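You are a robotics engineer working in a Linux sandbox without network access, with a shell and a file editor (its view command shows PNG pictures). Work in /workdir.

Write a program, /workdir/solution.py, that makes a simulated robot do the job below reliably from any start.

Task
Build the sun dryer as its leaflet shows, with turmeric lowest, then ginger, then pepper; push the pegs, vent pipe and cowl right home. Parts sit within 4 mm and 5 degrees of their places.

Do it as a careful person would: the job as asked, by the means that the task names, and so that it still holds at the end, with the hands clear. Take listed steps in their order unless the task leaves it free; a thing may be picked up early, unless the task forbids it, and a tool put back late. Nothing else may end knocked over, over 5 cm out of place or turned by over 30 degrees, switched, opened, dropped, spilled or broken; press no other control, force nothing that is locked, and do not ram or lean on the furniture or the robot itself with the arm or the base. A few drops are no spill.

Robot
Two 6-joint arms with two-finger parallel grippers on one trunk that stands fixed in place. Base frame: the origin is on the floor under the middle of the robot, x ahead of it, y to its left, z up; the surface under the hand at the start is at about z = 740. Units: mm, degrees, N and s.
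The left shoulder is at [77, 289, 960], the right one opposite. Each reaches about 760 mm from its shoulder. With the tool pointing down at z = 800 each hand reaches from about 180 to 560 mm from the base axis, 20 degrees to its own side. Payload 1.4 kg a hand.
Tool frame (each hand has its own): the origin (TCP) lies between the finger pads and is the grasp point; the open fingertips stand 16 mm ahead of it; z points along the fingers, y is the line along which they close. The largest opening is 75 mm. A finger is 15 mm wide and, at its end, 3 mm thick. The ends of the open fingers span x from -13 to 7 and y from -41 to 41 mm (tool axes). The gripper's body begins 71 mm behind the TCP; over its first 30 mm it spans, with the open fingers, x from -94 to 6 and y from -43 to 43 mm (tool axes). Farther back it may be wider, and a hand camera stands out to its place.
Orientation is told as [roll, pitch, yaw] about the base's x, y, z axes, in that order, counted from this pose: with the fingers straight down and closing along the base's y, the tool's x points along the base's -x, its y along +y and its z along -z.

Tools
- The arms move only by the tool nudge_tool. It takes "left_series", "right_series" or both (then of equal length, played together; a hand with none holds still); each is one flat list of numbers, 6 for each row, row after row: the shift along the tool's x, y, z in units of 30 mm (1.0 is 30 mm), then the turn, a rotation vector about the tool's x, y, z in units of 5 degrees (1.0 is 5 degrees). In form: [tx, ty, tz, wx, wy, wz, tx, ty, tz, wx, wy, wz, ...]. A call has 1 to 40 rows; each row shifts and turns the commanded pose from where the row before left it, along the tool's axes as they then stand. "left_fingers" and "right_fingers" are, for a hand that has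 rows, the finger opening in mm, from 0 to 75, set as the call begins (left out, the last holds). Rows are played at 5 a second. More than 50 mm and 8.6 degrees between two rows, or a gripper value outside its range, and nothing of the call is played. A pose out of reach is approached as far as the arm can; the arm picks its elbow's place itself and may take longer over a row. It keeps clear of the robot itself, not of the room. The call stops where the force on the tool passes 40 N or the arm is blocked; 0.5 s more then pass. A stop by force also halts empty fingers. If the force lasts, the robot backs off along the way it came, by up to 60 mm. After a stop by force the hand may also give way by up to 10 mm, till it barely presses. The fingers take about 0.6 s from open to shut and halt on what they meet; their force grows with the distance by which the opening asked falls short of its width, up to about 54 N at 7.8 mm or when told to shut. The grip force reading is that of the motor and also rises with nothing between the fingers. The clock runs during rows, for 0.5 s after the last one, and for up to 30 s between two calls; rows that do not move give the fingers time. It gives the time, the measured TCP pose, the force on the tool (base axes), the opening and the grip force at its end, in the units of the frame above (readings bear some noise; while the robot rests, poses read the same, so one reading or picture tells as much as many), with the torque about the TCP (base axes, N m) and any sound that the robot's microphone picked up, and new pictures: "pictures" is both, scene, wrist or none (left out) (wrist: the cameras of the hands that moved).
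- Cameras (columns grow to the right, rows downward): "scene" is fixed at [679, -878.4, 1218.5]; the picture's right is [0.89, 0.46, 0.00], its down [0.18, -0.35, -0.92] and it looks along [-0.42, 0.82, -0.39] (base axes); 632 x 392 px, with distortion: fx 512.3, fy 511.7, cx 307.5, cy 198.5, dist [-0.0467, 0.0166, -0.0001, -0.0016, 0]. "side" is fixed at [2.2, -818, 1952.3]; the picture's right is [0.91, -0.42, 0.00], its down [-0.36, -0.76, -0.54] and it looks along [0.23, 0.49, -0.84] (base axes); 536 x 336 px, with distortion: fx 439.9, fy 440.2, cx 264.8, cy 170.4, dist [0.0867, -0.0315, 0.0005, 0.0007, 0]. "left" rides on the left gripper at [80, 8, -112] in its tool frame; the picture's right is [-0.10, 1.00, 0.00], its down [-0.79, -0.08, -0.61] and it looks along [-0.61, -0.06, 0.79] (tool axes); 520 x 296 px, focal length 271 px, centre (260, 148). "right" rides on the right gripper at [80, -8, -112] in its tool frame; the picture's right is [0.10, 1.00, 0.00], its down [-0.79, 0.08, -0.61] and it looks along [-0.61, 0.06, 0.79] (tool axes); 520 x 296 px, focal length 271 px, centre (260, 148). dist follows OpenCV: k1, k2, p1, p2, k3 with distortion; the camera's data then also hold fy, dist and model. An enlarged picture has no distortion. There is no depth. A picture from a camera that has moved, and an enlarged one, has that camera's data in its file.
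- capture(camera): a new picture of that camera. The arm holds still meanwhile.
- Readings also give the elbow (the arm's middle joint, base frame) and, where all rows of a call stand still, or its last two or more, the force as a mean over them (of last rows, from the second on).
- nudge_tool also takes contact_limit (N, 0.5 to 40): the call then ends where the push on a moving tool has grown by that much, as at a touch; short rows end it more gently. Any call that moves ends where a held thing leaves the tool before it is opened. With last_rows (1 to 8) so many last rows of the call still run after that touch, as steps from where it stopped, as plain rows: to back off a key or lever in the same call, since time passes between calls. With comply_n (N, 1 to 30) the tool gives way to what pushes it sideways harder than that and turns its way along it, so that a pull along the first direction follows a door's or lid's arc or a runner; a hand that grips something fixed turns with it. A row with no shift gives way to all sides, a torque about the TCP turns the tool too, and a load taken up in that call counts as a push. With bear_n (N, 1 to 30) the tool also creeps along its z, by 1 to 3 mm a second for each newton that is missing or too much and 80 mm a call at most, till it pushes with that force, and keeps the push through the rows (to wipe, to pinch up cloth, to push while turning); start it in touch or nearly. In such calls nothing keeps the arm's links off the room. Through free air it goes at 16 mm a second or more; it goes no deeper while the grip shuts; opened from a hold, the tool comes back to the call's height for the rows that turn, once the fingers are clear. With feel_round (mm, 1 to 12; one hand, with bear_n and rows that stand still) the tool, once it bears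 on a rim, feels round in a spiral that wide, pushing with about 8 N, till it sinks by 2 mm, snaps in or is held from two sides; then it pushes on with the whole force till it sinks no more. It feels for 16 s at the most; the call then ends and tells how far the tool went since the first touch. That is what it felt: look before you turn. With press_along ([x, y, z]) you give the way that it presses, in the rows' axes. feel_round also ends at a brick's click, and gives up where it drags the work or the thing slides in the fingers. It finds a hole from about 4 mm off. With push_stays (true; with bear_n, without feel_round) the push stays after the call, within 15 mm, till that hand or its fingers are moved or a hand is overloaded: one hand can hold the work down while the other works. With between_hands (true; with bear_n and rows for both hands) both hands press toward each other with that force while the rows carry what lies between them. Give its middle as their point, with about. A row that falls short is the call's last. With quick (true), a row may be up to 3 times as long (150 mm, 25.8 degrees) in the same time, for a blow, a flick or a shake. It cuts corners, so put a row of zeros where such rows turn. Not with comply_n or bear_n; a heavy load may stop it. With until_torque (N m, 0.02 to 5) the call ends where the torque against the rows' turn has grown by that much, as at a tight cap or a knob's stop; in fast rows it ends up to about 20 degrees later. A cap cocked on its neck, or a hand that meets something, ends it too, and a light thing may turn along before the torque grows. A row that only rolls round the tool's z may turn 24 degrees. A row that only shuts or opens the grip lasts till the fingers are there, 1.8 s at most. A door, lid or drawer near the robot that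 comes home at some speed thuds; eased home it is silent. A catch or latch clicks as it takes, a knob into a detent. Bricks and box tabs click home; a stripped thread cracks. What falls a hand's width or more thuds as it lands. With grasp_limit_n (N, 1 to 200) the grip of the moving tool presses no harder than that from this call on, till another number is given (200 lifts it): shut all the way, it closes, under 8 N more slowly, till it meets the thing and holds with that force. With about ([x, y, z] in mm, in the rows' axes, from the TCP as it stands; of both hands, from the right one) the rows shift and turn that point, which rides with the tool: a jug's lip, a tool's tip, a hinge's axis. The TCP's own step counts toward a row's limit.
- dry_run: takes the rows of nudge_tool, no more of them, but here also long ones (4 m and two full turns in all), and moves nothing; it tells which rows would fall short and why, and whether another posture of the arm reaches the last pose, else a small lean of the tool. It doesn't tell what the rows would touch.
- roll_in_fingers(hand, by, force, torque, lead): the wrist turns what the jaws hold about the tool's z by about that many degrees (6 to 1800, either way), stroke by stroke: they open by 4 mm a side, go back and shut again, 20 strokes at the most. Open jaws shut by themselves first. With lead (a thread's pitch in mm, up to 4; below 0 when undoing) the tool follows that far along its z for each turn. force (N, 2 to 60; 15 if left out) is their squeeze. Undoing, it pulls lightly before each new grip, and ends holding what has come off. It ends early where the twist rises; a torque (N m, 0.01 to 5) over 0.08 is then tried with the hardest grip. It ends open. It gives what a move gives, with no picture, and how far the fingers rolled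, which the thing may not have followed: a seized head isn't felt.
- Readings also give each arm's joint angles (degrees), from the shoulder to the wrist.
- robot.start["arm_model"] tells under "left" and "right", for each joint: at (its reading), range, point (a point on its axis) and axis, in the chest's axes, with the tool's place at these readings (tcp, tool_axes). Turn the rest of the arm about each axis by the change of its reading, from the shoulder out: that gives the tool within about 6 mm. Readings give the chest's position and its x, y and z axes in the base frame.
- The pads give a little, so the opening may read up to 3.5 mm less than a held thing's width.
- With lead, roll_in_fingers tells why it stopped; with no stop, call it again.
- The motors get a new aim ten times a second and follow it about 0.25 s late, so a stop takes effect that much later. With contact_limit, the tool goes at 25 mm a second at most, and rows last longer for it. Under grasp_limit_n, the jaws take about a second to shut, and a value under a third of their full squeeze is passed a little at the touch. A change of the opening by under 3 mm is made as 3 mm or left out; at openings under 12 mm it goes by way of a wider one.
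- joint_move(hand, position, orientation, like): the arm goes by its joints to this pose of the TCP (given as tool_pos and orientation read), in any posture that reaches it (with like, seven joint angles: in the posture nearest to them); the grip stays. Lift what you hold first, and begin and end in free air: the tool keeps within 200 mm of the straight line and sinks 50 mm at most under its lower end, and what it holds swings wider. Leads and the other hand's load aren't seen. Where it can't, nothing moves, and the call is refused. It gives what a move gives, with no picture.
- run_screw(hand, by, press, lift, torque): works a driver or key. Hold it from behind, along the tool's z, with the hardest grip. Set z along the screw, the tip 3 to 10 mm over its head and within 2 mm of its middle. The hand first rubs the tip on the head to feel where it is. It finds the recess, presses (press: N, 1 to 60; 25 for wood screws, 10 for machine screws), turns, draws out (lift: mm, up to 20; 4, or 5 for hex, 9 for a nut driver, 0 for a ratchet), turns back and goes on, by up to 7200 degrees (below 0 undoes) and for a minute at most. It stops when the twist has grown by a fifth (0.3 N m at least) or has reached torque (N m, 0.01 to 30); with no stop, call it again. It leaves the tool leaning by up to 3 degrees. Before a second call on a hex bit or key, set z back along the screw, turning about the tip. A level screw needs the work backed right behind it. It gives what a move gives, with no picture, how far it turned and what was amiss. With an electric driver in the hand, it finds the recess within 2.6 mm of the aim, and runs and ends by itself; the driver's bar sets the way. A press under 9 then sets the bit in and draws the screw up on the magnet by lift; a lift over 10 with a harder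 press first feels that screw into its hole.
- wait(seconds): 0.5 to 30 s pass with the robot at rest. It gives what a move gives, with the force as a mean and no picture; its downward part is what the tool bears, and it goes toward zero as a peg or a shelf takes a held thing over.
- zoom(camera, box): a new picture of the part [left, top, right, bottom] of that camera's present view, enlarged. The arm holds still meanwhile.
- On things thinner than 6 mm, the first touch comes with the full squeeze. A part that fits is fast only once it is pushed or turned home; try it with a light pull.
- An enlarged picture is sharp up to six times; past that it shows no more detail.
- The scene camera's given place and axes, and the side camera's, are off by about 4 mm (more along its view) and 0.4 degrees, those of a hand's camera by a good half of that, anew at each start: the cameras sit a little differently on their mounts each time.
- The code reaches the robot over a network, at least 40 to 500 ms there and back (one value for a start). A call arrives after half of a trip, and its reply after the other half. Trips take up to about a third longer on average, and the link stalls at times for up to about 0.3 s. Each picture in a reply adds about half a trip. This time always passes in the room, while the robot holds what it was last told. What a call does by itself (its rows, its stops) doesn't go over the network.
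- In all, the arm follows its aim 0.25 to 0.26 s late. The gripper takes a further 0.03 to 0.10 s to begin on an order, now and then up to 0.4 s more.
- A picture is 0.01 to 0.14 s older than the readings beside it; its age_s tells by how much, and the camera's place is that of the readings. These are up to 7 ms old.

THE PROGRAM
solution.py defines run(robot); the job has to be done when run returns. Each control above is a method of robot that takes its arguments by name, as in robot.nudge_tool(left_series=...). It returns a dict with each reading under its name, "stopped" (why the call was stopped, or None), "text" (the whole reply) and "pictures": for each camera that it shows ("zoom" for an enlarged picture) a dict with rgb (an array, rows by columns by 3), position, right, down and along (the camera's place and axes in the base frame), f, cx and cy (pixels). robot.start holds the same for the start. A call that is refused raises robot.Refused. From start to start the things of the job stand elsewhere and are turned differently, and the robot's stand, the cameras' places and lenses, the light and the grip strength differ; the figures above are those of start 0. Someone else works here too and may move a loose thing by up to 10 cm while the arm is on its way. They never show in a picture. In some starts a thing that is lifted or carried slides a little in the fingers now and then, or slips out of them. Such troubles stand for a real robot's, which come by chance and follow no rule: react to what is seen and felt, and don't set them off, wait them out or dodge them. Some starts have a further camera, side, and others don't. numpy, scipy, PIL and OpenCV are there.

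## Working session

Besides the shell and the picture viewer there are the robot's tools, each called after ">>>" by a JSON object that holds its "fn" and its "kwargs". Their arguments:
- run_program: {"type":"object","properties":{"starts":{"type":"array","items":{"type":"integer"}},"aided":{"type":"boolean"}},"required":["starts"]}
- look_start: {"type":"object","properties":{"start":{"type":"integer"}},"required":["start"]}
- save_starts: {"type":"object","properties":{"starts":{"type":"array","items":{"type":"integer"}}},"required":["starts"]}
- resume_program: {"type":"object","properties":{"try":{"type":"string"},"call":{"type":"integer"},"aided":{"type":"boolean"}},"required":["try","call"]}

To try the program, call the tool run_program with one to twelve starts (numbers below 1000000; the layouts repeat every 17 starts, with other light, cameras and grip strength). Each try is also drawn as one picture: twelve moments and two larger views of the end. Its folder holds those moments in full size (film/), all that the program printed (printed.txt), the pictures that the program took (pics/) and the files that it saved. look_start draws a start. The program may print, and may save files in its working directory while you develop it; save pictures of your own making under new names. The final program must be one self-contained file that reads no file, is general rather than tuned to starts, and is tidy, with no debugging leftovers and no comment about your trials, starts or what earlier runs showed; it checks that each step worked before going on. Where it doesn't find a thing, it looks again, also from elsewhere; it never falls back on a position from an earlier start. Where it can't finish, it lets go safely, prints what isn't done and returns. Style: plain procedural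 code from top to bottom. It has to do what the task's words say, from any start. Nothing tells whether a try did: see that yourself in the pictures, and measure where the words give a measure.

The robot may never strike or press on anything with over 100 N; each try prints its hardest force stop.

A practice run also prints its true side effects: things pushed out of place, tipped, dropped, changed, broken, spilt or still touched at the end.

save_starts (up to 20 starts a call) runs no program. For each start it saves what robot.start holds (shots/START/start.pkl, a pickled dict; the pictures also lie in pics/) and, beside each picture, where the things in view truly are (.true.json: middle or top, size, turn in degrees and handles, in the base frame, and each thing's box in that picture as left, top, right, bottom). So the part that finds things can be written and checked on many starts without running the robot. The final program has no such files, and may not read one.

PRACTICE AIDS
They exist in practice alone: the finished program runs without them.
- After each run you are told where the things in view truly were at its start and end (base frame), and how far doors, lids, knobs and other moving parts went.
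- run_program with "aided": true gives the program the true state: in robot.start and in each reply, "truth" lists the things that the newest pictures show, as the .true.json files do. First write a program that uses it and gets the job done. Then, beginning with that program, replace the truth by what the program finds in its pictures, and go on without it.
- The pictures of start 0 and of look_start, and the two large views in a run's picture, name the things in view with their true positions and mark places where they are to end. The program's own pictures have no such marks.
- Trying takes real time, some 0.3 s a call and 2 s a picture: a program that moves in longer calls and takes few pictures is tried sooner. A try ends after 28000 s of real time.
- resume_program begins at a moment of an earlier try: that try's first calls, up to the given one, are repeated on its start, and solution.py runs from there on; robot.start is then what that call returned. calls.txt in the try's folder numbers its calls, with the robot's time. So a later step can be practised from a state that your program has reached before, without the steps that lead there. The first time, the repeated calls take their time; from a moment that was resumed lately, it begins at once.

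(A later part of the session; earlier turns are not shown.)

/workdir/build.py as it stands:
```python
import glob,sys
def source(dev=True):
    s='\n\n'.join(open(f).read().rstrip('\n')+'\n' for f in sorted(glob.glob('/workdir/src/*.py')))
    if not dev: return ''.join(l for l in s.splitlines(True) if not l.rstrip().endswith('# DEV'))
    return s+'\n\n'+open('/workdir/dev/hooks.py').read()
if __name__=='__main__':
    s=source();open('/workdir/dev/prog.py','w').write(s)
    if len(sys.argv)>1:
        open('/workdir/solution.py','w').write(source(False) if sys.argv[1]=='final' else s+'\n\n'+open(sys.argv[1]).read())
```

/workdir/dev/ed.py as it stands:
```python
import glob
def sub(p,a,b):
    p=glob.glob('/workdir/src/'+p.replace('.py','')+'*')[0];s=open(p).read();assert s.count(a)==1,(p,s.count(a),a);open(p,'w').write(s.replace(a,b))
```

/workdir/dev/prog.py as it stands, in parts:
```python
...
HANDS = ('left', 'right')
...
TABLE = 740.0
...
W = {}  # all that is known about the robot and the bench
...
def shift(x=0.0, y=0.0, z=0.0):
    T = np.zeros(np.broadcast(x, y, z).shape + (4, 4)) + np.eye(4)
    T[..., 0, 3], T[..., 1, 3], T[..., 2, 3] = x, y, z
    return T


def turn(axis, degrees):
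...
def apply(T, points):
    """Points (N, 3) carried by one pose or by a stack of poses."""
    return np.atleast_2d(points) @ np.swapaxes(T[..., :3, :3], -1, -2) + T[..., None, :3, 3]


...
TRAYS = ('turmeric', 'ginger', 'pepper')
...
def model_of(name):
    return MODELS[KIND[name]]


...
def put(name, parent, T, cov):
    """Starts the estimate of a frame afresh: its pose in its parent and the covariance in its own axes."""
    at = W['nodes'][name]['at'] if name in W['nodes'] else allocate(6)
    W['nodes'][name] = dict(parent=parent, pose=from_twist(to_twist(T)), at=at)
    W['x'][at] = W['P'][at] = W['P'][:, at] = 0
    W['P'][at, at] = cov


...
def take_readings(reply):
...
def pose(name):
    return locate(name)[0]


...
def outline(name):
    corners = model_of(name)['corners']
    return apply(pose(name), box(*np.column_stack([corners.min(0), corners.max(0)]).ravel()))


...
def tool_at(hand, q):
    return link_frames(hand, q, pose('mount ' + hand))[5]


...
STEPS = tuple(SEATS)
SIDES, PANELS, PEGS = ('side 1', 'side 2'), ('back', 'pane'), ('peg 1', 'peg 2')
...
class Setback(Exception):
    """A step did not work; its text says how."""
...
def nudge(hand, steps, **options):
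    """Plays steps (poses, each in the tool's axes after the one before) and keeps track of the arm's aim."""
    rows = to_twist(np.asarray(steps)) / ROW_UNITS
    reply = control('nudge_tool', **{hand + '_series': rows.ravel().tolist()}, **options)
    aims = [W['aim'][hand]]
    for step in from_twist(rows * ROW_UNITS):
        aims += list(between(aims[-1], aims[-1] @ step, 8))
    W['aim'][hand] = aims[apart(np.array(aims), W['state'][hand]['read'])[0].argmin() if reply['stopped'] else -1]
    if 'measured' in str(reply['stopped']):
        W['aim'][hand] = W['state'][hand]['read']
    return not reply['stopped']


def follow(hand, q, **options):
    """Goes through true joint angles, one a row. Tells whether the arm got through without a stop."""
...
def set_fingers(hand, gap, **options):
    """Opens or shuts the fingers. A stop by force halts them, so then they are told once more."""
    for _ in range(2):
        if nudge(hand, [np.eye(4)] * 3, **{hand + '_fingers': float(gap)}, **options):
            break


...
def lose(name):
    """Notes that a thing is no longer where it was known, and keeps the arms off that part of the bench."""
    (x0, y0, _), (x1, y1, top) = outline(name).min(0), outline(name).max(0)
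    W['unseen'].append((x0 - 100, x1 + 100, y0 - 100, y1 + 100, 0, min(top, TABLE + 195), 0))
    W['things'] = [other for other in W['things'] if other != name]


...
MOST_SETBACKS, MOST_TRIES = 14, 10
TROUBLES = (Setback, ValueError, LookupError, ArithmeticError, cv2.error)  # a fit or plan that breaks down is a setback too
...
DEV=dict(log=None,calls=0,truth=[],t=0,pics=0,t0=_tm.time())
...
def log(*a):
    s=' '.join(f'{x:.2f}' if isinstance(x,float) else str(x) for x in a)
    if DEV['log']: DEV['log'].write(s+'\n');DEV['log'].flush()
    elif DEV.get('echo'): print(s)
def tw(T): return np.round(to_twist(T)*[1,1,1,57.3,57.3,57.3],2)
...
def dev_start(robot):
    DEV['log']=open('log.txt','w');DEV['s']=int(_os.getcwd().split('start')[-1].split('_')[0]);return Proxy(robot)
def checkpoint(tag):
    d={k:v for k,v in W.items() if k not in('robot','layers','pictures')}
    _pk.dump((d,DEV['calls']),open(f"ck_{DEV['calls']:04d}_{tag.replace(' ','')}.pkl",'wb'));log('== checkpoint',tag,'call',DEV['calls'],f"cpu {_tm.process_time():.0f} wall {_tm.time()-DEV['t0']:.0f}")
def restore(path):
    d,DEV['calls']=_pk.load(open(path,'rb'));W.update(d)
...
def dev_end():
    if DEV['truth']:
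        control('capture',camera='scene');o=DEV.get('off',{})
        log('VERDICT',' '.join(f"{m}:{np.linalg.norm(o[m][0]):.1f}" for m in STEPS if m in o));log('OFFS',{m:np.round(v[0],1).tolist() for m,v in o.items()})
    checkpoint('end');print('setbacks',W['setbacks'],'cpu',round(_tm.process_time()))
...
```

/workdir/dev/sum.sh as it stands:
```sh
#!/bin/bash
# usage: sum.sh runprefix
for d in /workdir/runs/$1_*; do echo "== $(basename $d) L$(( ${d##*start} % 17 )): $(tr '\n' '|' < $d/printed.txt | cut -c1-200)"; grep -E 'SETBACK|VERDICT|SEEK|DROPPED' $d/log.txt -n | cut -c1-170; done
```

```bash
cd /workdir; wc -l runs/066_start414/calls.txt; sed -n 296,332p runs/066_start414/calls.txt | sed 's/nudge_tool/n/' | tr '\n' ';'; cat dev/xlib.py | head -20; ls runs/066_start414/pics | sort -n | tail -2;  cat runs/066_start414/pics/367_scene.json | head -c 500
```

```text
661 runs/066_start414/calls.txt
296 402.2 s n;297 403.0 s n;298 403.9 s n;299 404.7 s n;300 407.1 s n;301 409.6 s n;302 412.4 s n;303 413.1 s n;304 413.2 s zoom;305 413.3 s capture;306 415.1 s n;307 416.3 s n;308 417.7 s n;309 417.7 s zoom;310 417.8 s zoom;311 423.0 s n;312 424.0 s n;313 425.4 s n;314 431.6 s n;315 432.5 s n;316 432.6 s capture;317 432.6 s capture;318 433.0 s zoom;319 433.1 s zoom;320 435.9 s n;321 436.7 s n;322 437.5 s n;323 438.2 s n;324 438.3 s zoom;325 438.4 s zoom;326 439.8 s n;327 441.2 s n;328 442.3 s n;329 443.9 s n;330 443.9 s zoom;331 444.0 s zoom;332 446.9 s n;from PIL import Image as _I
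def shot(cam,pts,tag):
    p=snapshot(cam,pts)
    if p: _I.fromarray(p['rgb']).save(tag+'.png')
def tr(*names):
    r=W['robot'].capture(camera='scene')
    return ' '.join(str((t['name'][-4:],t['centre'],t['tilt'])) for t in r['truth'] if any(n in t['name'] for n in names))
def ramp(hand,point,d,forces,*names,each=None):
    q0=W['state'][hand]['q'];T0=pose(hand);p,a=joint_axes(hand,link_frames(hand,true_joints(hand),pose('mount '+hand)))
    lead=np.degrees((a*np.cross((point-p)/1000,d)).sum(1)/STIFFNESS);last=0
    for f in forces:
        n=2+int(abs(f-last)/4)
        P=link_frames(hand,q0+np.r_[np.linspace(last,f,n+1),f,f][:,None]*lead,nominal_mount(hand))[5];last=f
        ok=nudge(hand,inv(P[:-1])@P[1:]);r=DEV['reply']
        print('f',f,'F',r[hand+'_ft_force'],'moved',tw(shift(*-point)@pose(hand)@inv(T0)@shift(*point)),'snaps',W['snaps'],tr(*names) if names else '')
        if each: each(f)
        if not ok: break
def poke_plan(name,hands=HANDS):
    S=pose(name);S=site_pose(name,seat_site(name,W['seated'][name]));best=[]
    n=4000;tilt,yaw,roll=RNG.uniform((30,-25,0),(90,25,360),(n,3)).T
704_right.json
704_right.png
{"position": [714.6, -892.7, 1319.9], "right": [0.8998, 0.4362, 0.0], "down": [0.2222, -0.4582, -0.8606], "along": [-0.3754, 0.7744, -0.5092], "f": 441.2, "cx": 307.5, "cy": 198.5, "fy": 440.7, "dist": [-0.0467, 0.0166, -0.0001, -0.0016, 0], "model": "radial", "age_s": 0.077}
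```

```bash
cd /workdir; cat > dev/x414.py <<'E'
MOST_SETBACKS=2
_adv=advance
def advance(name):
    if name=='pepper': W["done"].update(STEPS);return
    checkpoint('adv '+name)
    _adv(name)
def run(robot):
    r=dev_start(robot);restore('/workdir/runs/067_start414/ck_0412_turmeric.pkl');W['robot']=r;DEV['calls']=0
    take_readings(robot.start)
    for h in HANDS: W['aim'][h]=W['state'][h]['read']
    put('turmeric',None,shift(385,100,790)@turn('z',-72),np.eye(6));lose('turmeric')
    W.update(upset=True,setbacks=1)
    for stint in (build, free_hands, park_both):
        try: stint()
        except TROUBLES as problem: print('Stopped:',problem)
    dev_end()
E
python3 build.py dev/x414.py
```

```text
(no output)
```

>>> {"fn": "resume_program", "kwargs": {"try": "066_start414", "call": 334, "aided": true}}

```text
start 414: the program ran to its end; ended at 706 s after 90 calls; force stops 0; side effects: none; picture: runs/068_start414/film.png
truly, at the start (base frame, mm): slate dryer base middle [467.0, -128.0, 760.0], turned -34.0 degrees; dryer side middle [559.0, -345.0, 832.0], turned -84.0 degrees; dryer side middle [565.0, -395.0, 832.0], turned 96.0 degrees; black back panel middle [572.0, -460.0, 814.0], turned 6.0 degrees; turmeric tray middle [293.0, 117.0, 749.0], turned -77.0 degrees; ginger tray middle [475.0, 120.0, 749.0], turned -102.0 degrees; pepper tray middle [427.0, 342.0, 749.0], turned 91.0 degrees; framed front pane middle [577.0, -509.0, 814.0], turned 6.0 degrees; glazed dryer roof middle [310.0, -409.0, 754.0], turned -99.0 degrees; roof peg middle [233.0, -72.0, 747.0], turned 174.0 degrees; roof peg middle [275.0, -223.0, 747.0], turned -150.0 degrees; black vent pipe middle [584.0, 166.0, 754.0], turned 33.0 degrees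; vent cowl middle [577.0, 301.0, 754.0], turned -60.0 degrees; panel holder middle [568.0, -425.0, 756.0], turned -84.0 degrees; red handwheel middle [310.0, 475.0, 748.0], turned -90.0 degrees
truly, at the end (base frame, mm): slate dryer base middle [467.0, -128.0, 760.0], turned -34.0 degrees; dryer side middle [529.0, -170.0, 840.0], turned 146.0 degrees; dryer side middle [405.0, -86.0, 840.0], turned -34.0 degrees; black back panel middle [434.0, -176.0, 822.0], turned -34.0 degrees; turmeric tray middle [400.0, 95.0, 763.0], turned -70.0 degrees; ginger tray middle [475.0, 120.0, 749.0], turned -102.0 degrees; pepper tray middle [427.0, 342.0, 749.0], turned 91.0 degrees; framed front pane middle [577.0, -509.0, 814.0], turned 6.0 degrees; glazed dryer roof middle [310.0, -409.0, 754.0], turned -99.0 degrees; roof peg middle [360.0, -239.0, 747.0], turned 126.0 degrees; roof peg middle [275.0, -223.0, 747.0], turned -150.0 degrees; black vent pipe middle [584.0, 166.0, 754.0], turned 33.0 degrees; vent cowl middle [577.0, 301.0, 754.0], turned -60.0 degrees; red handwheel middle [310.0, 475.0, 748.0], turned -90.0 degrees; wing nut middle [315.0, 565.0, 749.0], turned -120.0 degrees; press spindle middle [495.0, 495.0, 785.0], turned -90.0 degrees
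Working on the turmeric: no grasp was found that serves both where it lies and where it goes
Working on the turmeric: no grasp was found that serves both where it lies and where it goes
Stopped: no grasp was found that serves both where it lies and where it goes
setbacks 3 cpu 48
```

```bash
cd /workdir; ls runs/068_start414/*.pkl; grep -n "candidate\|fallen\|still\|SEEK\|trays" runs/068_start414/log.txt | cut -c1-150 | grep -v "peg" | tail -42 | head -42; cd dev; cat > t_414.py <<'E'
from tools import *
restore(sorted(glob.glob('/workdir/runs/068_start414/ck_*advturm*.pkl'))[0])
print(tw(pose('turmeric')), apply(pose('turmeric'),model_of('turmeric')['middle']), pose('turmeric')[:3,2]);print(np.round(W['unseen']));print(W['things'])
E
python3 t_414.py
```

```text
runs/068_start414/ck_0057_advturmeric.pkl
runs/068_start414/ck_0089_advturmeric.pkl
runs/068_start414/ck_0090_end.pkl
runs/068_start414/seek_0046_turmeric.pkl
runs/068_start414/seek_0057_peg2.pkl
runs/068_start414/survey_done.pkl
184:   candidate turmeric [541. 513. 740.   0.   0.   0.] 0.27 1033.40
189:   candidate turmeric [544. 492. 740.   0.   0. -12.] 0.25 1075.89
194:   candidate turmeric [520.   516.   740.    -0.    -0.   -90.01] 0.31 997.04
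199:   candidate turmeric [484.   537.   740.    -0.    -0.   -90.01] 0.40 950.20
204:   candidate turmeric [547. 471. 740.   0.   0. -36.] 0.13 1108.24
209:   candidate turmeric [481.   516.   740.    -0.    -0.   -90.01] 0.32 1015.01
214:   candidate turmeric [538. 534. 740.   0.   0.   0.] 0.27 972.98
219:   candidate turmeric [448. 492. 740.   0.   0.   0.] 0.34 1073.89
224:   candidate turmeric [520.   492.   740.    -0.    -0.   -90.01] 0.25 1030.66
229:   candidate turmeric [538. 558. 740.   0.   0.   0.] 0.29 901.28
234:   candidate turmeric [517.   561.   740.    -0.    -0.   -90.01] 0.37 860.86
239:   candidate turmeric [427. 498. 740.   0.   0.  12.] 0.37 1061.00
240:   fallen 0.15 1.61 [ 400.85   97.23  762.44 -143.44  103.62  -11.8 ]
241:   fallen 0.50 1.59 [ 401.06   96.97  763.15 -142.14  102.81  -12.82]
242:   fallen 0.50 1.61 [ 401.13   97.25  762.71 -142.69  103.7   -12.97]
243:   fallen 2 0.00 [ 77.87  61.46 814.55  -3.47 -26.38   8.94]
244:   fallen 2 0.00 [ 98.21 206.51 791.67  -2.34 -16.   -95.33]
245:   fallen 2 0.00 [ 90.13 147.81 795.05  17.62 -13.87  87.22]
246:   fallen 2 0.00 [ 78.51 182.33 816.9   -9.3    6.5  -48.6 ]
251:   candidate turmeric [ 398.1    97.77  771.77 -143.5   100.27  -14.63] 0.86 1821.41
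267:   still ginger 4 0.86
272:   still pepper 4 0.89
277:   still leaflet 4 0.85
282:   still pipe 4 0.89
287:   still cowl 4 0.85
369:   trays {'turmeric': (array([-0.34,  0.51,  0.3 ]), 1), 'ginger': (array([-0.2 ,  0.19,  0.06]), 1), 'pepper': (array([-0.58,  0.04, -0.  ]), 1)}
374:   still shelf 4 0.78
434:   still base 4 0.88
442:   still holder 4 0.89
448:   still roof 4 0.85
454:   still side 1 4 0.83
461:   still side 2 4 0.78
466:   still back 4 0.87
472:   still pane 4 0.81
477:   still turmeric 4 0.89
483:   still ginger 4 0.87
488:   still pepper 4 0.88
493:   still leaflet 4 0.90
498:   still pipe 4 0.90
504:   still cowl 4 0.84
515:   trays {'turmeric': (array([0., 0., 0.]), 0.0), 'ginger': (array([0., 0., 0.]), 0.0), 'pepper': (array([0., 0., 0.]), 0.0)}
521:   still shelf 4 0.76
[ 398.3    97.58  771.45 -143.52  100.37  -14.84] [[399.93  97.26 762.6 ]] [ 0.18 -0.04 -0.98]
[[ 277.  346.  447.  525.    0.  775.    0.]
 [ 307.  325.  561.  588.    0.  775.    0.]
 [ 382.  427.  444.  633.    0.  775.    0.]
 [ 469.  538.  465.  633.    0.  775.    0.]
 [ 679.  793. -234.   39.    0.  775.    0.]
 [ 289.  343.  450.  483.    0.  860.    0.]
 [ 385.  421.  447.  612.    0.  860.    0.]
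 [ 406.  427.  621.  636.    0.  860.    0.]
 [ 472.  535.  468.  636.    0.  860.    0.]
 [ 700.  796. -231.  -12.    0.  860.    0.]]
['shelf', 'base', 'holder', 'side 1', 'side 2', 'back', 'pane', 'roof', 'ginger', 'pepper', 'leaflet', 'pipe', 'cowl', 'peg 1', 'turmeric', 'peg 2']
```

```bash
cd /workdir/dev; python3 - <<'E'
from ed import sub
sub('50_finding',"""        upside_down = name in PANELS and poses[0, 2, 2] < 0
""","""        upside_down = name in PANELS + TRAYS + ('roof', 'cowl') and poses[0, 2, 2] < 0  # colour can't tell their top from below
""")
E
cd ..; python3 build.py dev/x414.py; ls -t dev/*.py | head -20 | tr '\n' ' '; grep -il "DROPPED" dev/*.py
```

```text
dev/prog.py dev/t_414.py dev/x414.py dev/final_v3.py dev/t_tray.py dev/final_v2.py dev/sheet_last.py dev/final_v1.py dev/t_a.py dev/t_load.py dev/t_track.py dev/hooks.py dev/lint.py dev/x3.py dev/t_roll.py dev/x2.py dev/t_disp.py dev/t_peg.py dev/t_way.py dev/t_side.py dev/drop.py
dev/moved.py
dev/x.py
```

>>> {"fn": "resume_program", "kwargs": {"try": "066_start414", "call": 334, "aided": true}}

```text
start 414: the program ran to its end; ended at 741 s after 147 calls; force stops 0; side effects: none; picture: runs/069_start414/film.png
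truly, at the start (base frame, mm): slate dryer base middle [467.0, -128.0, 760.0], turned -34.0 degrees; dryer side middle [559.0, -345.0, 832.0], turned -84.0 degrees; dryer side middle [565.0, -395.0, 832.0], turned 96.0 degrees; black back panel middle [572.0, -460.0, 814.0], turned 6.0 degrees; turmeric tray middle [293.0, 117.0, 749.0], turned -77.0 degrees; ginger tray middle [475.0, 120.0, 749.0], turned -102.0 degrees; pepper tray middle [427.0, 342.0, 749.0], turned 91.0 degrees; framed front pane middle [577.0, -509.0, 814.0], turned 6.0 degrees; glazed dryer roof middle [310.0, -409.0, 754.0], turned -99.0 degrees; roof peg middle [233.0, -72.0, 747.0], turned 174.0 degrees; roof peg middle [275.0, -223.0, 747.0], turned -150.0 degrees; black vent pipe middle [584.0, 166.0, 754.0], turned 33.0 degrees; vent cowl middle [577.0, 301.0, 754.0], turned -60.0 degrees; panel holder middle [568.0, -425.0, 756.0], turned -84.0 degrees; red handwheel middle [310.0, 475.0, 748.0], turned -90.0 degrees
truly, at the end (base frame, mm): slate dryer base middle [467.0, -128.0, 760.0], turned -34.0 degrees; dryer side middle [530.0, -170.0, 840.0], turned 146.0 degrees; dryer side middle [404.0, -86.0, 840.0], turned -34.0 degrees; black back panel middle [435.0, -176.0, 822.0], turned -34.0 degrees; turmeric tray middle [467.0, -128.0, 799.0], turned -34.0 degrees; ginger tray middle [468.0, -129.0, 831.0], turned -34.0 degrees; pepper tray middle [427.0, 342.0, 749.0], turned 91.0 degrees; framed front pane middle [577.0, -509.0, 814.0], turned 6.0 degrees; glazed dryer roof middle [310.0, -409.0, 754.0], turned -99.0 degrees; roof peg middle [360.0, -239.0, 747.0], turned 126.0 degrees; roof peg middle [275.0, -223.0, 747.0], turned -150.0 degrees; black vent pipe middle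 [584.0, 166.0, 754.0], turned 33.0 degrees; vent cowl middle [577.0, 301.0, 754.0], turned -60.0 degrees; red handwheel middle [310.0, 475.0, 748.0], turned -90.0 degrees; press spindle middle [495.0, 495.0, 785.0], turned -90.0 degrees; wing nut middle [315.0, 565.0, 749.0], turned -120.0 degrees
setbacks 1 cpu 45
```

```bash
cd /workdir; cat dev/drop.py; echo -----; cat dev/x3.py; echo ----; grep -h "slipped out" runs/*/printed.txt | sort | uniq -c; grep -l "slipped out" runs/*/printed.txt | tr '\n' ' '
```

```text
# fault injection: my own program opens its fingers early in a carry
MOST_SETBACKS=9
_travel=travel
def let_fall(name,hand,path):
    R=DEV['rng'];q=np.vstack([np.linspace(a,b,60) for a,b in zip(path,path[1:])]);P=tool_at(hand,q)[:,:3,3]
    d=np.r_[0,np.cumsum(np.linalg.norm(np.diff(P,axis=0),axis=1))];s=R.uniform(0,70)
    at=lambda x:np.array([q[min(np.searchsorted(d,v),len(q)-1)] for v in x])
    follow(hand,at(np.linspace(0,s,int(s/15)+2)));follow(hand,at(s+np.array([12,26,40])),W['state'][hand]['gap']+7);set_fingers(hand,0)
    log('DROPPED',name,s,outline(name)[:,2].min()-TABLE);raise Setback('let fall')
def travel(hand,path,gap=None):
    if 'rng' not in DEV:
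        DEV['rng']=np.random.default_rng(DEV['s'])
        DEV['drop']=set([['side 1','ginger','pipe'],['side 2','roof','cowl'],['back','peg 1','pipe'],['pepper','pane','cowl'],['side 2','peg 2','turmeric'],['back','roof','peg 2']][DEV['s']%6])
    name=W['held'][hand]
    if name in DEV['drop']: DEV['drop'].discard(name);let_fall(name,hand,path)
    _travel(hand,path,gap)
-----
exec(open('/workdir/dev/xlib.py').read())
def run(robot):
    W['robot']=robot=dev_start(robot)
    d=_pk.load(open('/workdir/runs/051_start302/snap/119.pkl','rb'))[0];W.update(d);take_readings(robot.start)
    pts=outline('side 1');print(tr('side'))
    for c in('right','scene'): shot(c,apply(pose('side 1'),box(-60,60,-60,60,110,220)),c)
    print(tw(inv(pose('side 1'))@pose('right')),W['state']['right']['q'],true_joints('right'))
    print(clearance('right',true_joints('right')[None],gripper_balls(50),obstacles('right'),-20))
    park('left') ; 
    if go_to_view('left',apply(pose('side 1'),box(-60,60,-60,60,110,220)),[],(250,600)): shot('left',apply(pose('side 1'),box(-60,60,-60,60,110,220)),'left')
----
      1 Working on the ginger: the ginger slipped out of the fingers
      1 Working on the pane: the pane slipped out of the fingers
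      3 Working on the pepper: the pepper slipped out of the fingers
      3 Working on the turmeric: the turmeric slipped out of the fingers
runs/053_start310/printed.txt runs/054_start315/printed.txt runs/054_start316/printed.txt runs/057_start402/printed.txt runs/057_start406/printed.txt runs/063_start406/printed.txt runs/065_start505/printed.txt runs/066_start414/printed.txt 
```

```bash
cd /workdir; cat > dev/drop2.py <<'E'
# fault injection: my own program opens its fingers during a tray's carry
MOST_SETBACKS=12;MOST_TRIES=7
_travel=travel;_adv=advance
def advance(name):
    if name=='back': W['done'].add(name);return
    if name=='pane': W['done'].update(STEPS);return
    _adv(name)
def let_fall(name,hand,path):
    R=DEV['rng'];q=np.vstack([np.linspace(a,b,60) for a,b in zip(path,path[1:])]);P=tool_at(hand,q)[:,:3,3]
    d=np.r_[0,np.cumsum(np.linalg.norm(np.diff(P,axis=0),axis=1))];s=R.uniform(20,min(200,max(d[-1]-60,30)))
    at=lambda x:np.array([q[min(np.searchsorted(d,v),len(q)-1)] for v in x])
    follow(hand,at(np.linspace(0,s,int(s/15)+2)));follow(hand,at(s+np.array([12,26,40])),**{hand+'_fingers':W['state'][hand]['gap']+9});set_fingers(hand,0)
    log('DROPPED',name,s,d[-1],outline(name)[:,2].min()-TABLE);raise Setback('let fall')
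def travel(hand,path):
    if 'rng' not in DEV:
        DEV['rng']=np.random.default_rng(DEV['s']);DEV['drop']=list(TRAYS)+[TRAYS[DEV['s']%3]]
    name=W['held'][hand]
    if name in DEV['drop']: DEV['drop'].remove(name);let_fall(name,hand,path)
    _travel(hand,path)
E
python3 build.py dev/drop2.py
```

```text
(no output)
```

>>> {"fn": "run_program", "kwargs": {"starts": [518,521,513,511], "aided": true}}

```text
start 518: the program ran to its end; ended at 1218 s after 672 calls; force stops 0; side effects: none; picture: runs/070_start518/film.png
truly, at the start (base frame, mm): slate dryer base middle [471.0, -190.0, 760.0], turned 26.0 degrees; dryer side middle [598.0, -387.0, 832.0], turned -96.0 degrees; dryer side middle [592.0, -437.0, 832.0], turned 84.0 degrees; black back panel middle [585.0, -502.0, 814.0], turned -6.0 degrees; turmeric tray middle [278.0, 58.0, 749.0], turned 135.0 degrees; ginger tray middle [435.0, 55.0, 749.0], turned -90.0 degrees; pepper tray middle [311.0, 216.0, 749.0], turned 4.0 degrees; framed front pane middle [579.0, -551.0, 814.0], turned -6.0 degrees; glazed dryer roof middle [357.0, -501.0, 754.0], turned -87.0 degrees; roof peg middle [251.0, -56.0, 747.0], turned -6.0 degrees; roof peg middle [280.0, -313.0, 747.0], turned -1.0 degrees; black vent pipe middle [544.0, -5.0, 754.0], turned -129.0 degrees; vent cowl middle [565.0, 136.0, 754.0], turned 134.0 degrees; panel holder middle [589.0, -467.0, 756.0], turned -96.0 degrees; red handwheel middle [310.0, 425.0, 748.0], turned -90.0 degrees
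truly, at the end (base frame, mm): slate dryer base middle [471.0, -190.0, 760.0], turned 26.0 degrees; dryer side middle [539.0, -158.0, 840.0], turned -153.0 degrees; dryer side middle [404.0, -224.0, 840.0], turned 26.0 degrees; black back panel middle [585.0, -502.0, 814.0], turned -6.0 degrees; turmeric tray middle [473.0, -195.0, 799.0], turned 25.0 degrees; ginger tray middle [472.0, -190.0, 831.0], turned -154.0 degrees; pepper tray middle [472.0, -191.0, 863.0], turned 26.0 degrees; framed front pane middle [579.0, -551.0, 814.0], turned -6.0 degrees; glazed dryer roof middle [357.0, -501.0, 754.0], turned -87.0 degrees; roof peg middle [251.0, -56.0, 747.0], turned -6.0 degrees; roof peg middle [271.0, -242.0, 747.0], turned 118.0 degrees; black vent pipe middle [544.0, -5.0, 754.0], turned -129.0 degrees; vent cowl middle [565.0, 136.0, 754.0], turned 134.0 degrees; wing nut middle [315.0, 515.0, 749.0], turned -120.0 degrees; red handwheel middle [310.0, 425.0, 748.0], turned -90.0 degrees; press spindle middle [495.0, 445.0, 785.0], turned -90.0 degrees
Working on the turmeric: let fall
Working on the ginger: let fall
Working on the pepper: let fall
Working on the pepper: let fall
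The dryer is built.
setbacks 4 cpu 115

start 521: the program ran to its end; ended at 1336 s after 761 calls; force stops 0; side effects: none; picture: runs/070_start521/film.png
truly, at the start (base frame, mm): slate dryer base middle [445.0, -155.0, 760.0], turned -90.0 degrees; dryer side middle [506.0, -362.0, 832.0], turned -92.0 degrees; dryer side middle [504.0, -412.0, 832.0], turned 88.0 degrees; black back panel middle [502.0, -477.0, 814.0], turned -2.0 degrees; turmeric tray middle [279.0, -44.0, 749.0], turned 93.0 degrees; ginger tray middle [412.0, 96.0, 749.0], turned -100.0 degrees; pepper tray middle [259.0, 172.0, 749.0], turned 64.0 degrees; framed front pane middle [500.0, -527.0, 814.0], turned -2.0 degrees; glazed dryer roof middle [317.0, -437.0, 754.0], turned -89.0 degrees; roof peg middle [323.0, -261.0, 747.0], turned -83.0 degrees; roof peg middle [251.0, -279.0, 747.0], turned -105.0 degrees; black vent pipe middle [582.0, -106.0, 754.0], turned 130.0 degrees; vent cowl middle [595.0, 46.0, 754.0], turned -98.0 degrees; panel holder middle [503.0, -442.0, 756.0], turned -92.0 degrees
truly, at the end (base frame, mm): slate dryer base middle [445.0, -155.0, 760.0], turned -90.0 degrees; dryer side middle [446.0, -80.0, 840.0], turned -90.0 degrees; dryer side middle [445.0, -230.0, 840.0], turned 90.0 degrees; black back panel middle [502.0, -477.0, 814.0], turned -2.0 degrees; turmeric tray middle [445.0, -156.0, 799.0], turned 90.0 degrees; ginger tray middle [446.0, -155.0, 831.0], turned -91.0 degrees; pepper tray middle [445.0, -155.0, 863.0], turned 89.0 degrees; framed front pane middle [500.0, -527.0, 814.0], turned -2.0 degrees; glazed dryer roof middle [317.0, -437.0, 754.0], turned -89.0 degrees; roof peg middle [578.0,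 322.0, 747.0], turned 8.0 degrees; roof peg middle [251.0, -279.0, 747.0], turned -105.0 degrees; black vent pipe middle [495.0, 287.0, 754.0], turned 177.0 degrees; vent cowl middle [595.0, 46.0, 754.0], turned -98.0 degrees; wing nut middle [315.0, 515.0, 749.0], turned -120.0 degrees; red handwheel middle [310.0, 425.0, 748.0], turned -90.0 degrees; press spindle middle [495.0, 445.0, 785.0], turned -90.0 degrees
Working on the side 1: something held the arm up
Working on the turmeric: the turmeric slipped out of the fingers
Working on the turmeric: let fall
Working on the ginger: let fall
Working on the pepper: let fall
Working on the pepper: let fall
The dryer is built.
setbacks 6 cpu 85

start 513: the program ran to its end; ended at 1158 s after 618 calls; force stops 0; side effects: none; picture: runs/070_start513/film.png
truly, at the start (base frame, mm): slate dryer base middle [453.0, -126.0, 760.0], turned 0.0 degrees; dryer side middle [553.0, -325.0, 832.0], turned -92.0 degrees; dryer side middle [551.0, -375.0, 832.0], turned 88.0 degrees; black back panel middle [549.0, -440.0, 814.0], turned -2.0 degrees; turmeric tray middle [259.0, 39.0, 749.0], turned -89.0 degrees; ginger tray middle [429.0, 110.0, 749.0], turned -89.0 degrees; pepper tray middle [384.0, 272.0, 749.0], turned 12.0 degrees; framed front pane middle [547.0, -490.0, 814.0], turned -2.0 degrees; glazed dryer roof middle [320.0, -436.0, 754.0], turned -95.0 degrees; roof peg middle [278.0, -70.0, 747.0], turned -161.0 degrees; roof peg middle [304.0, -257.0, 747.0], turned 142.0 degrees; black vent pipe middle [528.0, 105.0, 754.0], turned 70.0 degrees; vent cowl middle [589.0, 261.0, 754.0], turned -1.0 degrees; panel holder middle [550.0, -405.0, 756.0], turned -92.0 degrees
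truly, at the end (base frame, mm): slate dryer base middle [453.0, -126.0, 760.0], turned 0.0 degrees; dryer side middle [528.0, -126.0, 840.0], turned 180.0 degrees; dryer side middle [378.0, -127.0, 840.0], turned 0.0 degrees; black back panel middle [549.0, -440.0, 814.0], turned -2.0 degrees; turmeric tray middle [452.0, -126.0, 799.0], turned -180.0 degrees; ginger tray middle [453.0, -127.0, 831.0], turned 180.0 degrees; pepper tray middle [453.0, -127.0, 863.0], turned 0.0 degrees; framed front pane middle [547.0, -490.0, 814.0], turned -2.0 degrees; glazed dryer roof middle [320.0, -436.0, 754.0], turned -95.0 degrees; roof peg middle [278.0, -70.0, 747.0], turned -161.0 degrees; roof peg middle [304.0, -257.0, 747.0], turned 142.0 degrees; black vent pipe middle [528.0, 105.0, 754.0], turned 70.0 degrees; vent cowl middle [589.0, 261.0, 754.0], turned -1.0 degrees; red handwheel middle [310.0, 475.0, 748.0], turned -90.0 degrees; press spindle middle [495.0, 495.0, 785.0], turned -90.0 degrees; press beam middle [400.0, 545.0, 750.0], turned -90.0 degrees
Working on the turmeric: the robot refused: row 2 steps farther than a row can; nothing moved
Setting the turmeric aside: let fall
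Working on the ginger: the robot refused: row 2 steps farther than a row can; nothing moved
Working on the pepper: let fall
The dryer is built.
setbacks 3 cpu 63

start 511: the program ran to its end; ended at 1254 s after 677 calls; force stops 0; side effects: none; picture: runs/070_start511/film.png
truly, at the start (base frame, mm): slate dryer base middle [485.0, -80.0, 760.0], turned 69.0 degrees; dryer side middle [609.0, -291.0, 832.0], turned -112.0 degrees; dryer side middle [590.0, -338.0, 832.0], turned 68.0 degrees; black back panel middle [566.0, -398.0, 814.0], turned -22.0 degrees; turmeric tray middle [337.0, 176.0, 749.0], turned 162.0 degrees; ginger tray middle [501.0, 157.0, 749.0], turned -86.0 degrees; pepper tray middle [385.0, 371.0, 749.0], turned 82.0 degrees; framed front pane middle [547.0, -444.0, 814.0], turned -22.0 degrees; glazed dryer roof middle [356.0, -403.0, 754.0], turned -97.0 degrees; roof peg middle [291.0, 32.0, 747.0], turned 11.0 degrees; roof peg middle [318.0, -119.0, 747.0], turned -176.0 degrees; black vent pipe middle [617.0, 193.0, 754.0], turned -61.0 degrees; vent cowl middle [601.0, 283.0, 754.0], turned -101.0 degrees; panel holder middle [579.0, -365.0, 756.0], turned -112.0 degrees
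truly, at the end (base frame, mm): slate dryer base middle [500.0, -106.0, 760.0], turned 70.0 degrees; dryer side middle [526.0, -35.0, 840.0], turned -110.0 degrees; dryer side middle [475.0, -176.0, 840.0], turned 70.0 degrees; black back panel middle [566.0, -398.0, 814.0], turned -22.0 degrees; turmeric tray middle [501.0, -107.0, 799.0], turned 69.0 degrees; ginger tray middle [501.0, -106.0, 831.0], turned -110.0 degrees; pepper tray middle [502.0, -105.0, 863.0], turned 70.0 degrees; framed front pane middle [547.0, -444.0, 814.0], turned -22.0 degrees; glazed dryer roof middle [356.0, -403.0, 754.0], turned -97.0 degrees; roof peg middle [291.0, 32.0, 747.0], turned 11.0 degrees; roof peg middle [292.0, -180.0, 747.0], turned -177.0 degrees; black vent pipe middle [321.0, -98.0, 754.0], turned -40.0 degrees; vent cowl middle [601.0, 283.0, 754.0], turned -101.0 degrees; red handwheel middle [360.0, 525.0, 748.0], turned -90.0 degrees; wing nut middle [365.0, 615.0, 749.0], turned -120.0 degrees; press spindle middle [545.0, 545.0, 785.0], turned -90.0 degrees
Working on the side 1: the base was not where it had been seen
Working on the turmeric: let fall
Working on the ginger: let fall
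Working on the ginger: let fall
Working on the pepper: let fall
The dryer is built.
setbacks 5 cpu 99
```

```bash
cd /workdir; dev/sum.sh 070 | grep -v "let fall" | cut -c1-150 | head -60; grep -n "truth turmeric\|home? turm\|still turm\|result turm\|held misfit" runs/070_start518/log.txt | cut -c1-150
```

```text
283:SETBACK side 1 the base was not where it had been seen 
1151:DROPPED turmeric 155.84 223.54 80.01
1312:  SEEK turmeric [([380.0, 27.0, 759.0], 102.0, 8, [740.0, 779.0])]
1715:DROPPED ginger 100.60 349.69 156.15
1890:  SEEK ginger [([490.0, 124.0, 749.0], -84.0, 0, [740.0, 758.0])]
2019:DROPPED ginger 69.18 408.88 150.00
2187:  SEEK ginger [([490.0, 124.0, 749.0], -84.0, 0, [740.0, 758.0])]
2480:DROPPED pepper 180.56 539.12 138.60
2657:  SEEK pepper [([449.0, 240.0, 749.0], 30.0, 0, [740.0, 758.0])]
2901:VERDICT side 1:0.8 side 2:1.3 back:272.7 turmeric:1.8 ginger:1.5 pepper:2.7 pane:372.5 roof:360.5 peg 1:321.2 peg 2:321.0 pipe:247.6 cowl:450.3
972:SETBACK turmeric the robot refused: row 2 steps farther than a row can; nothing moved 
976:DROPPED turmeric 22.66 24.69 71.33
1142:  SEEK turmeric [([258.0, 38.0, 749.0], -89.0, 0, [740.0, 758.0])]
1433:SETBACK ginger the robot refused: row 2 steps farther than a row can; nothing moved 
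1932:DROPPED pepper 92.88 300.38 86.96
2119:  SEEK pepper [([437.0, 196.0, 749.0], 9.0, 0, [740.0, 758.0])]
2372:VERDICT side 1:0.3 side 2:1.7 back:273.8 turmeric:1.0 ginger:1.2 pepper:1.2 pane:432.5 roof:367.4 peg 1:308.6 peg 2:190.4 pipe:297.4 cowl:457.7
1004:DROPPED turmeric 58.81 568.54 122.98
1175:  SEEK turmeric [([316.0, 26.0, 758.0], 114.0, 11, [740.0, 776.0])]
1551:DROPPED ginger 186.41 521.10 209.89
1719:  SEEK ginger [([448.0, -63.0, 762.0], -123.0, 10, [740.0, 785.0])]
2118:DROPPED pepper 99.66 690.72 109.72
2294:  SEEK pepper [([376.0, 155.0, 749.0], 5.0, 0, [740.0, 758.0])]
2425:DROPPED pepper 154.32 634.13 171.50
2610:  SEEK pepper [([361.0, 53.0, 749.0], 24.0, 0, [740.0, 758.0])]
2867:VERDICT side 1:1.3 side 2:1.4 back:390.2 turmeric:5.5 ginger:1.0 pepper:1.7 pane:320.1 roof:362.0 peg 1:327.9 peg 2:273.5 pipe:262.6 cowl:395.3
480:SETBACK side 1 something held the arm up 
1156:SETBACK turmeric the turmeric slipped out of the fingers 
1314:  SEEK turmeric [([280.0, -43.0, 749.0], 93.0, 0, [740.0, 758.0])]
1450:DROPPED turmeric 27.90 33.39 69.45
1596:  SEEK turmeric [([264.0, -51.0, 749.0], 90.0, 0, [740.0, 758.0])]
1922:DROPPED ginger 67.12 447.52 144.24
2096:  SEEK ginger [([403.0, 71.0, 749.0], -94.0, 0, [740.0, 758.0])]
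2406:DROPPED pepper 106.76 377.85 124.95
2560:  SEEK pepper [([319.0, 83.0, 749.0], 68.0, 0, [740.0, 758.0])]
2685:DROPPED pepper 30.81 350.88 103.76
2861:  SEEK pepper [([324.0, 64.0, 749.0], 69.0, 0, [740.0, 758.0])]
3107:VERDICT side 1:0.4 side 2:0.2 back:321.7 turmeric:0.9 ginger:0.8 pepper:0.3 pane:389.0 roof:341.9 peg 1:252.9 peg 2:445.1 pipe:477.1 cowl:323.1
382:  held misfit 1.54 0.62
547:  held misfit 1.83 0.34
744:  held misfit 0.88 0.91
921:  held misfit 0.49 0.31
976:    truth turmeric in base [-64.89 307.47   9.28] est [-63.69 307.82   8.65] yaw 135.00 est -45.60 tilt 0 [740.0, 758.0] [141.0, 98.0, 18.0]
1354:    truth turmeric in base [-44.86 262.03  18.25] est [-43.5 263.3  17.6] yaw 114.00 est 113.30 tilt 11 [740.0, 776.0] [141.0, 98.0, 18.0]
1424:    truth turmeric in base [   1.33 -134.24   62.82] est [   0.24 -133.11   62.78] yaw 26.00 est 25.50 tilt 0 [793.0, 812.0] [141.0, 98.0, 18.0]
1466:  held misfit 1.50 0.50
1483:  result turmeric [0.64 0.88] (np.float64(0.34331347921439515), np.float64(1.2733245392087051))
1484:    truth turmeric in base [-0.42 -0.99 59.  ] est [-0.19 -0.47 59.18] yaw 26.00 est 24.40 tilt 0 [790.0, 808.0] [141.0, 98.0, 18.0]
1485:  home? turmeric 0.54 1.77
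1661:   still turmeric 4 0.85
2028:  held misfit 1.22 0.28
2225:   still turmeric 4 0.67
2531:   still turmeric 4 0.64
2842:  held misfit 1.06 0.18
```

```bash
cd /workdir; n=$(grep -n "SETBACK side 1" runs/070_start521/log.txt | head -1 | cut -d: -f1); head -$n runs/070_start521/log.txt | grep -v " fit \|snap " | tail -22 | cut -c1-190
```

```text
  [86] 182s capture camera=scene
  [87] 182s capture camera=left
  [88] 182s zoom camera=left box=[166, 18, 340, 117]
  [89] 182s zoom camera=scene box=[295, 152, 401, 217]
  place pipe [0.93 0.88] (np.float64(0.5360687237024545), np.float64(0.2518342994301753))
    truth pipe in base [  50.08 -136.61   13.93] est [  50.61 -135.87   14.73] yaw 130.00 est -55.10 tilt 90 [740.0, 769.0] [29.0, 29.0, 54.0]
  [90] 186s nudge_tool left n12 56.2mm pos[578.1, -121.5, 795.4] F[-7.3, 6.4, 1.3] gap42.6 g0.0 
  leg left 2.15 [38.09 72.19 43.68 15.97 83.47 -8.92]
  miss 0.90
  [91] 186s zoom camera=left box=[124, 5, 381, 151]
  [92] 186s zoom camera=scene box=[295, 152, 401, 217]
  place pipe [0.9  0.82] (np.float64(0.338883140908029), np.float64(0.028873011594948806))
  miss 1.21
  [93] 188s nudge_tool left n1 1.6mm pos[577.5, -120.9, 794.2] F[-4.3, 4.1, 0.6] gap42.6 g0.1 
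  miss 0.29
  [94] 189s nudge_tool left n4 18.9mm pos[577.9, -118.3, 773.7] F[1.9, -2.3, 0.1] gap42.6 g0.1 contact_limit=14
  miss 2.90
  [95] 190s nudge_tool left n1 6.4mm pos[581.3, -121.2, 780.6] F[3.7, -3.6, -1.4] gap42.6 g0.0 
  miss 5.40
  [96] 191s nudge_tool left n1 5.4mm pos[576.8, -117.1, 771.6] F[0.5, -1.0, 0.5] gap42.6 g0.0 
  miss 5.50
SETBACK side 1 something held the arm up 
```

```bash
cd /workdir; python3 build.py; python3 dev/lint.py; python3 build.py final; cp solution.py dev/final_v4.py; grep -n "DEV\| log(" solution.py | head
```

```text
unused top ['run']
2361 lines; longest 138
```

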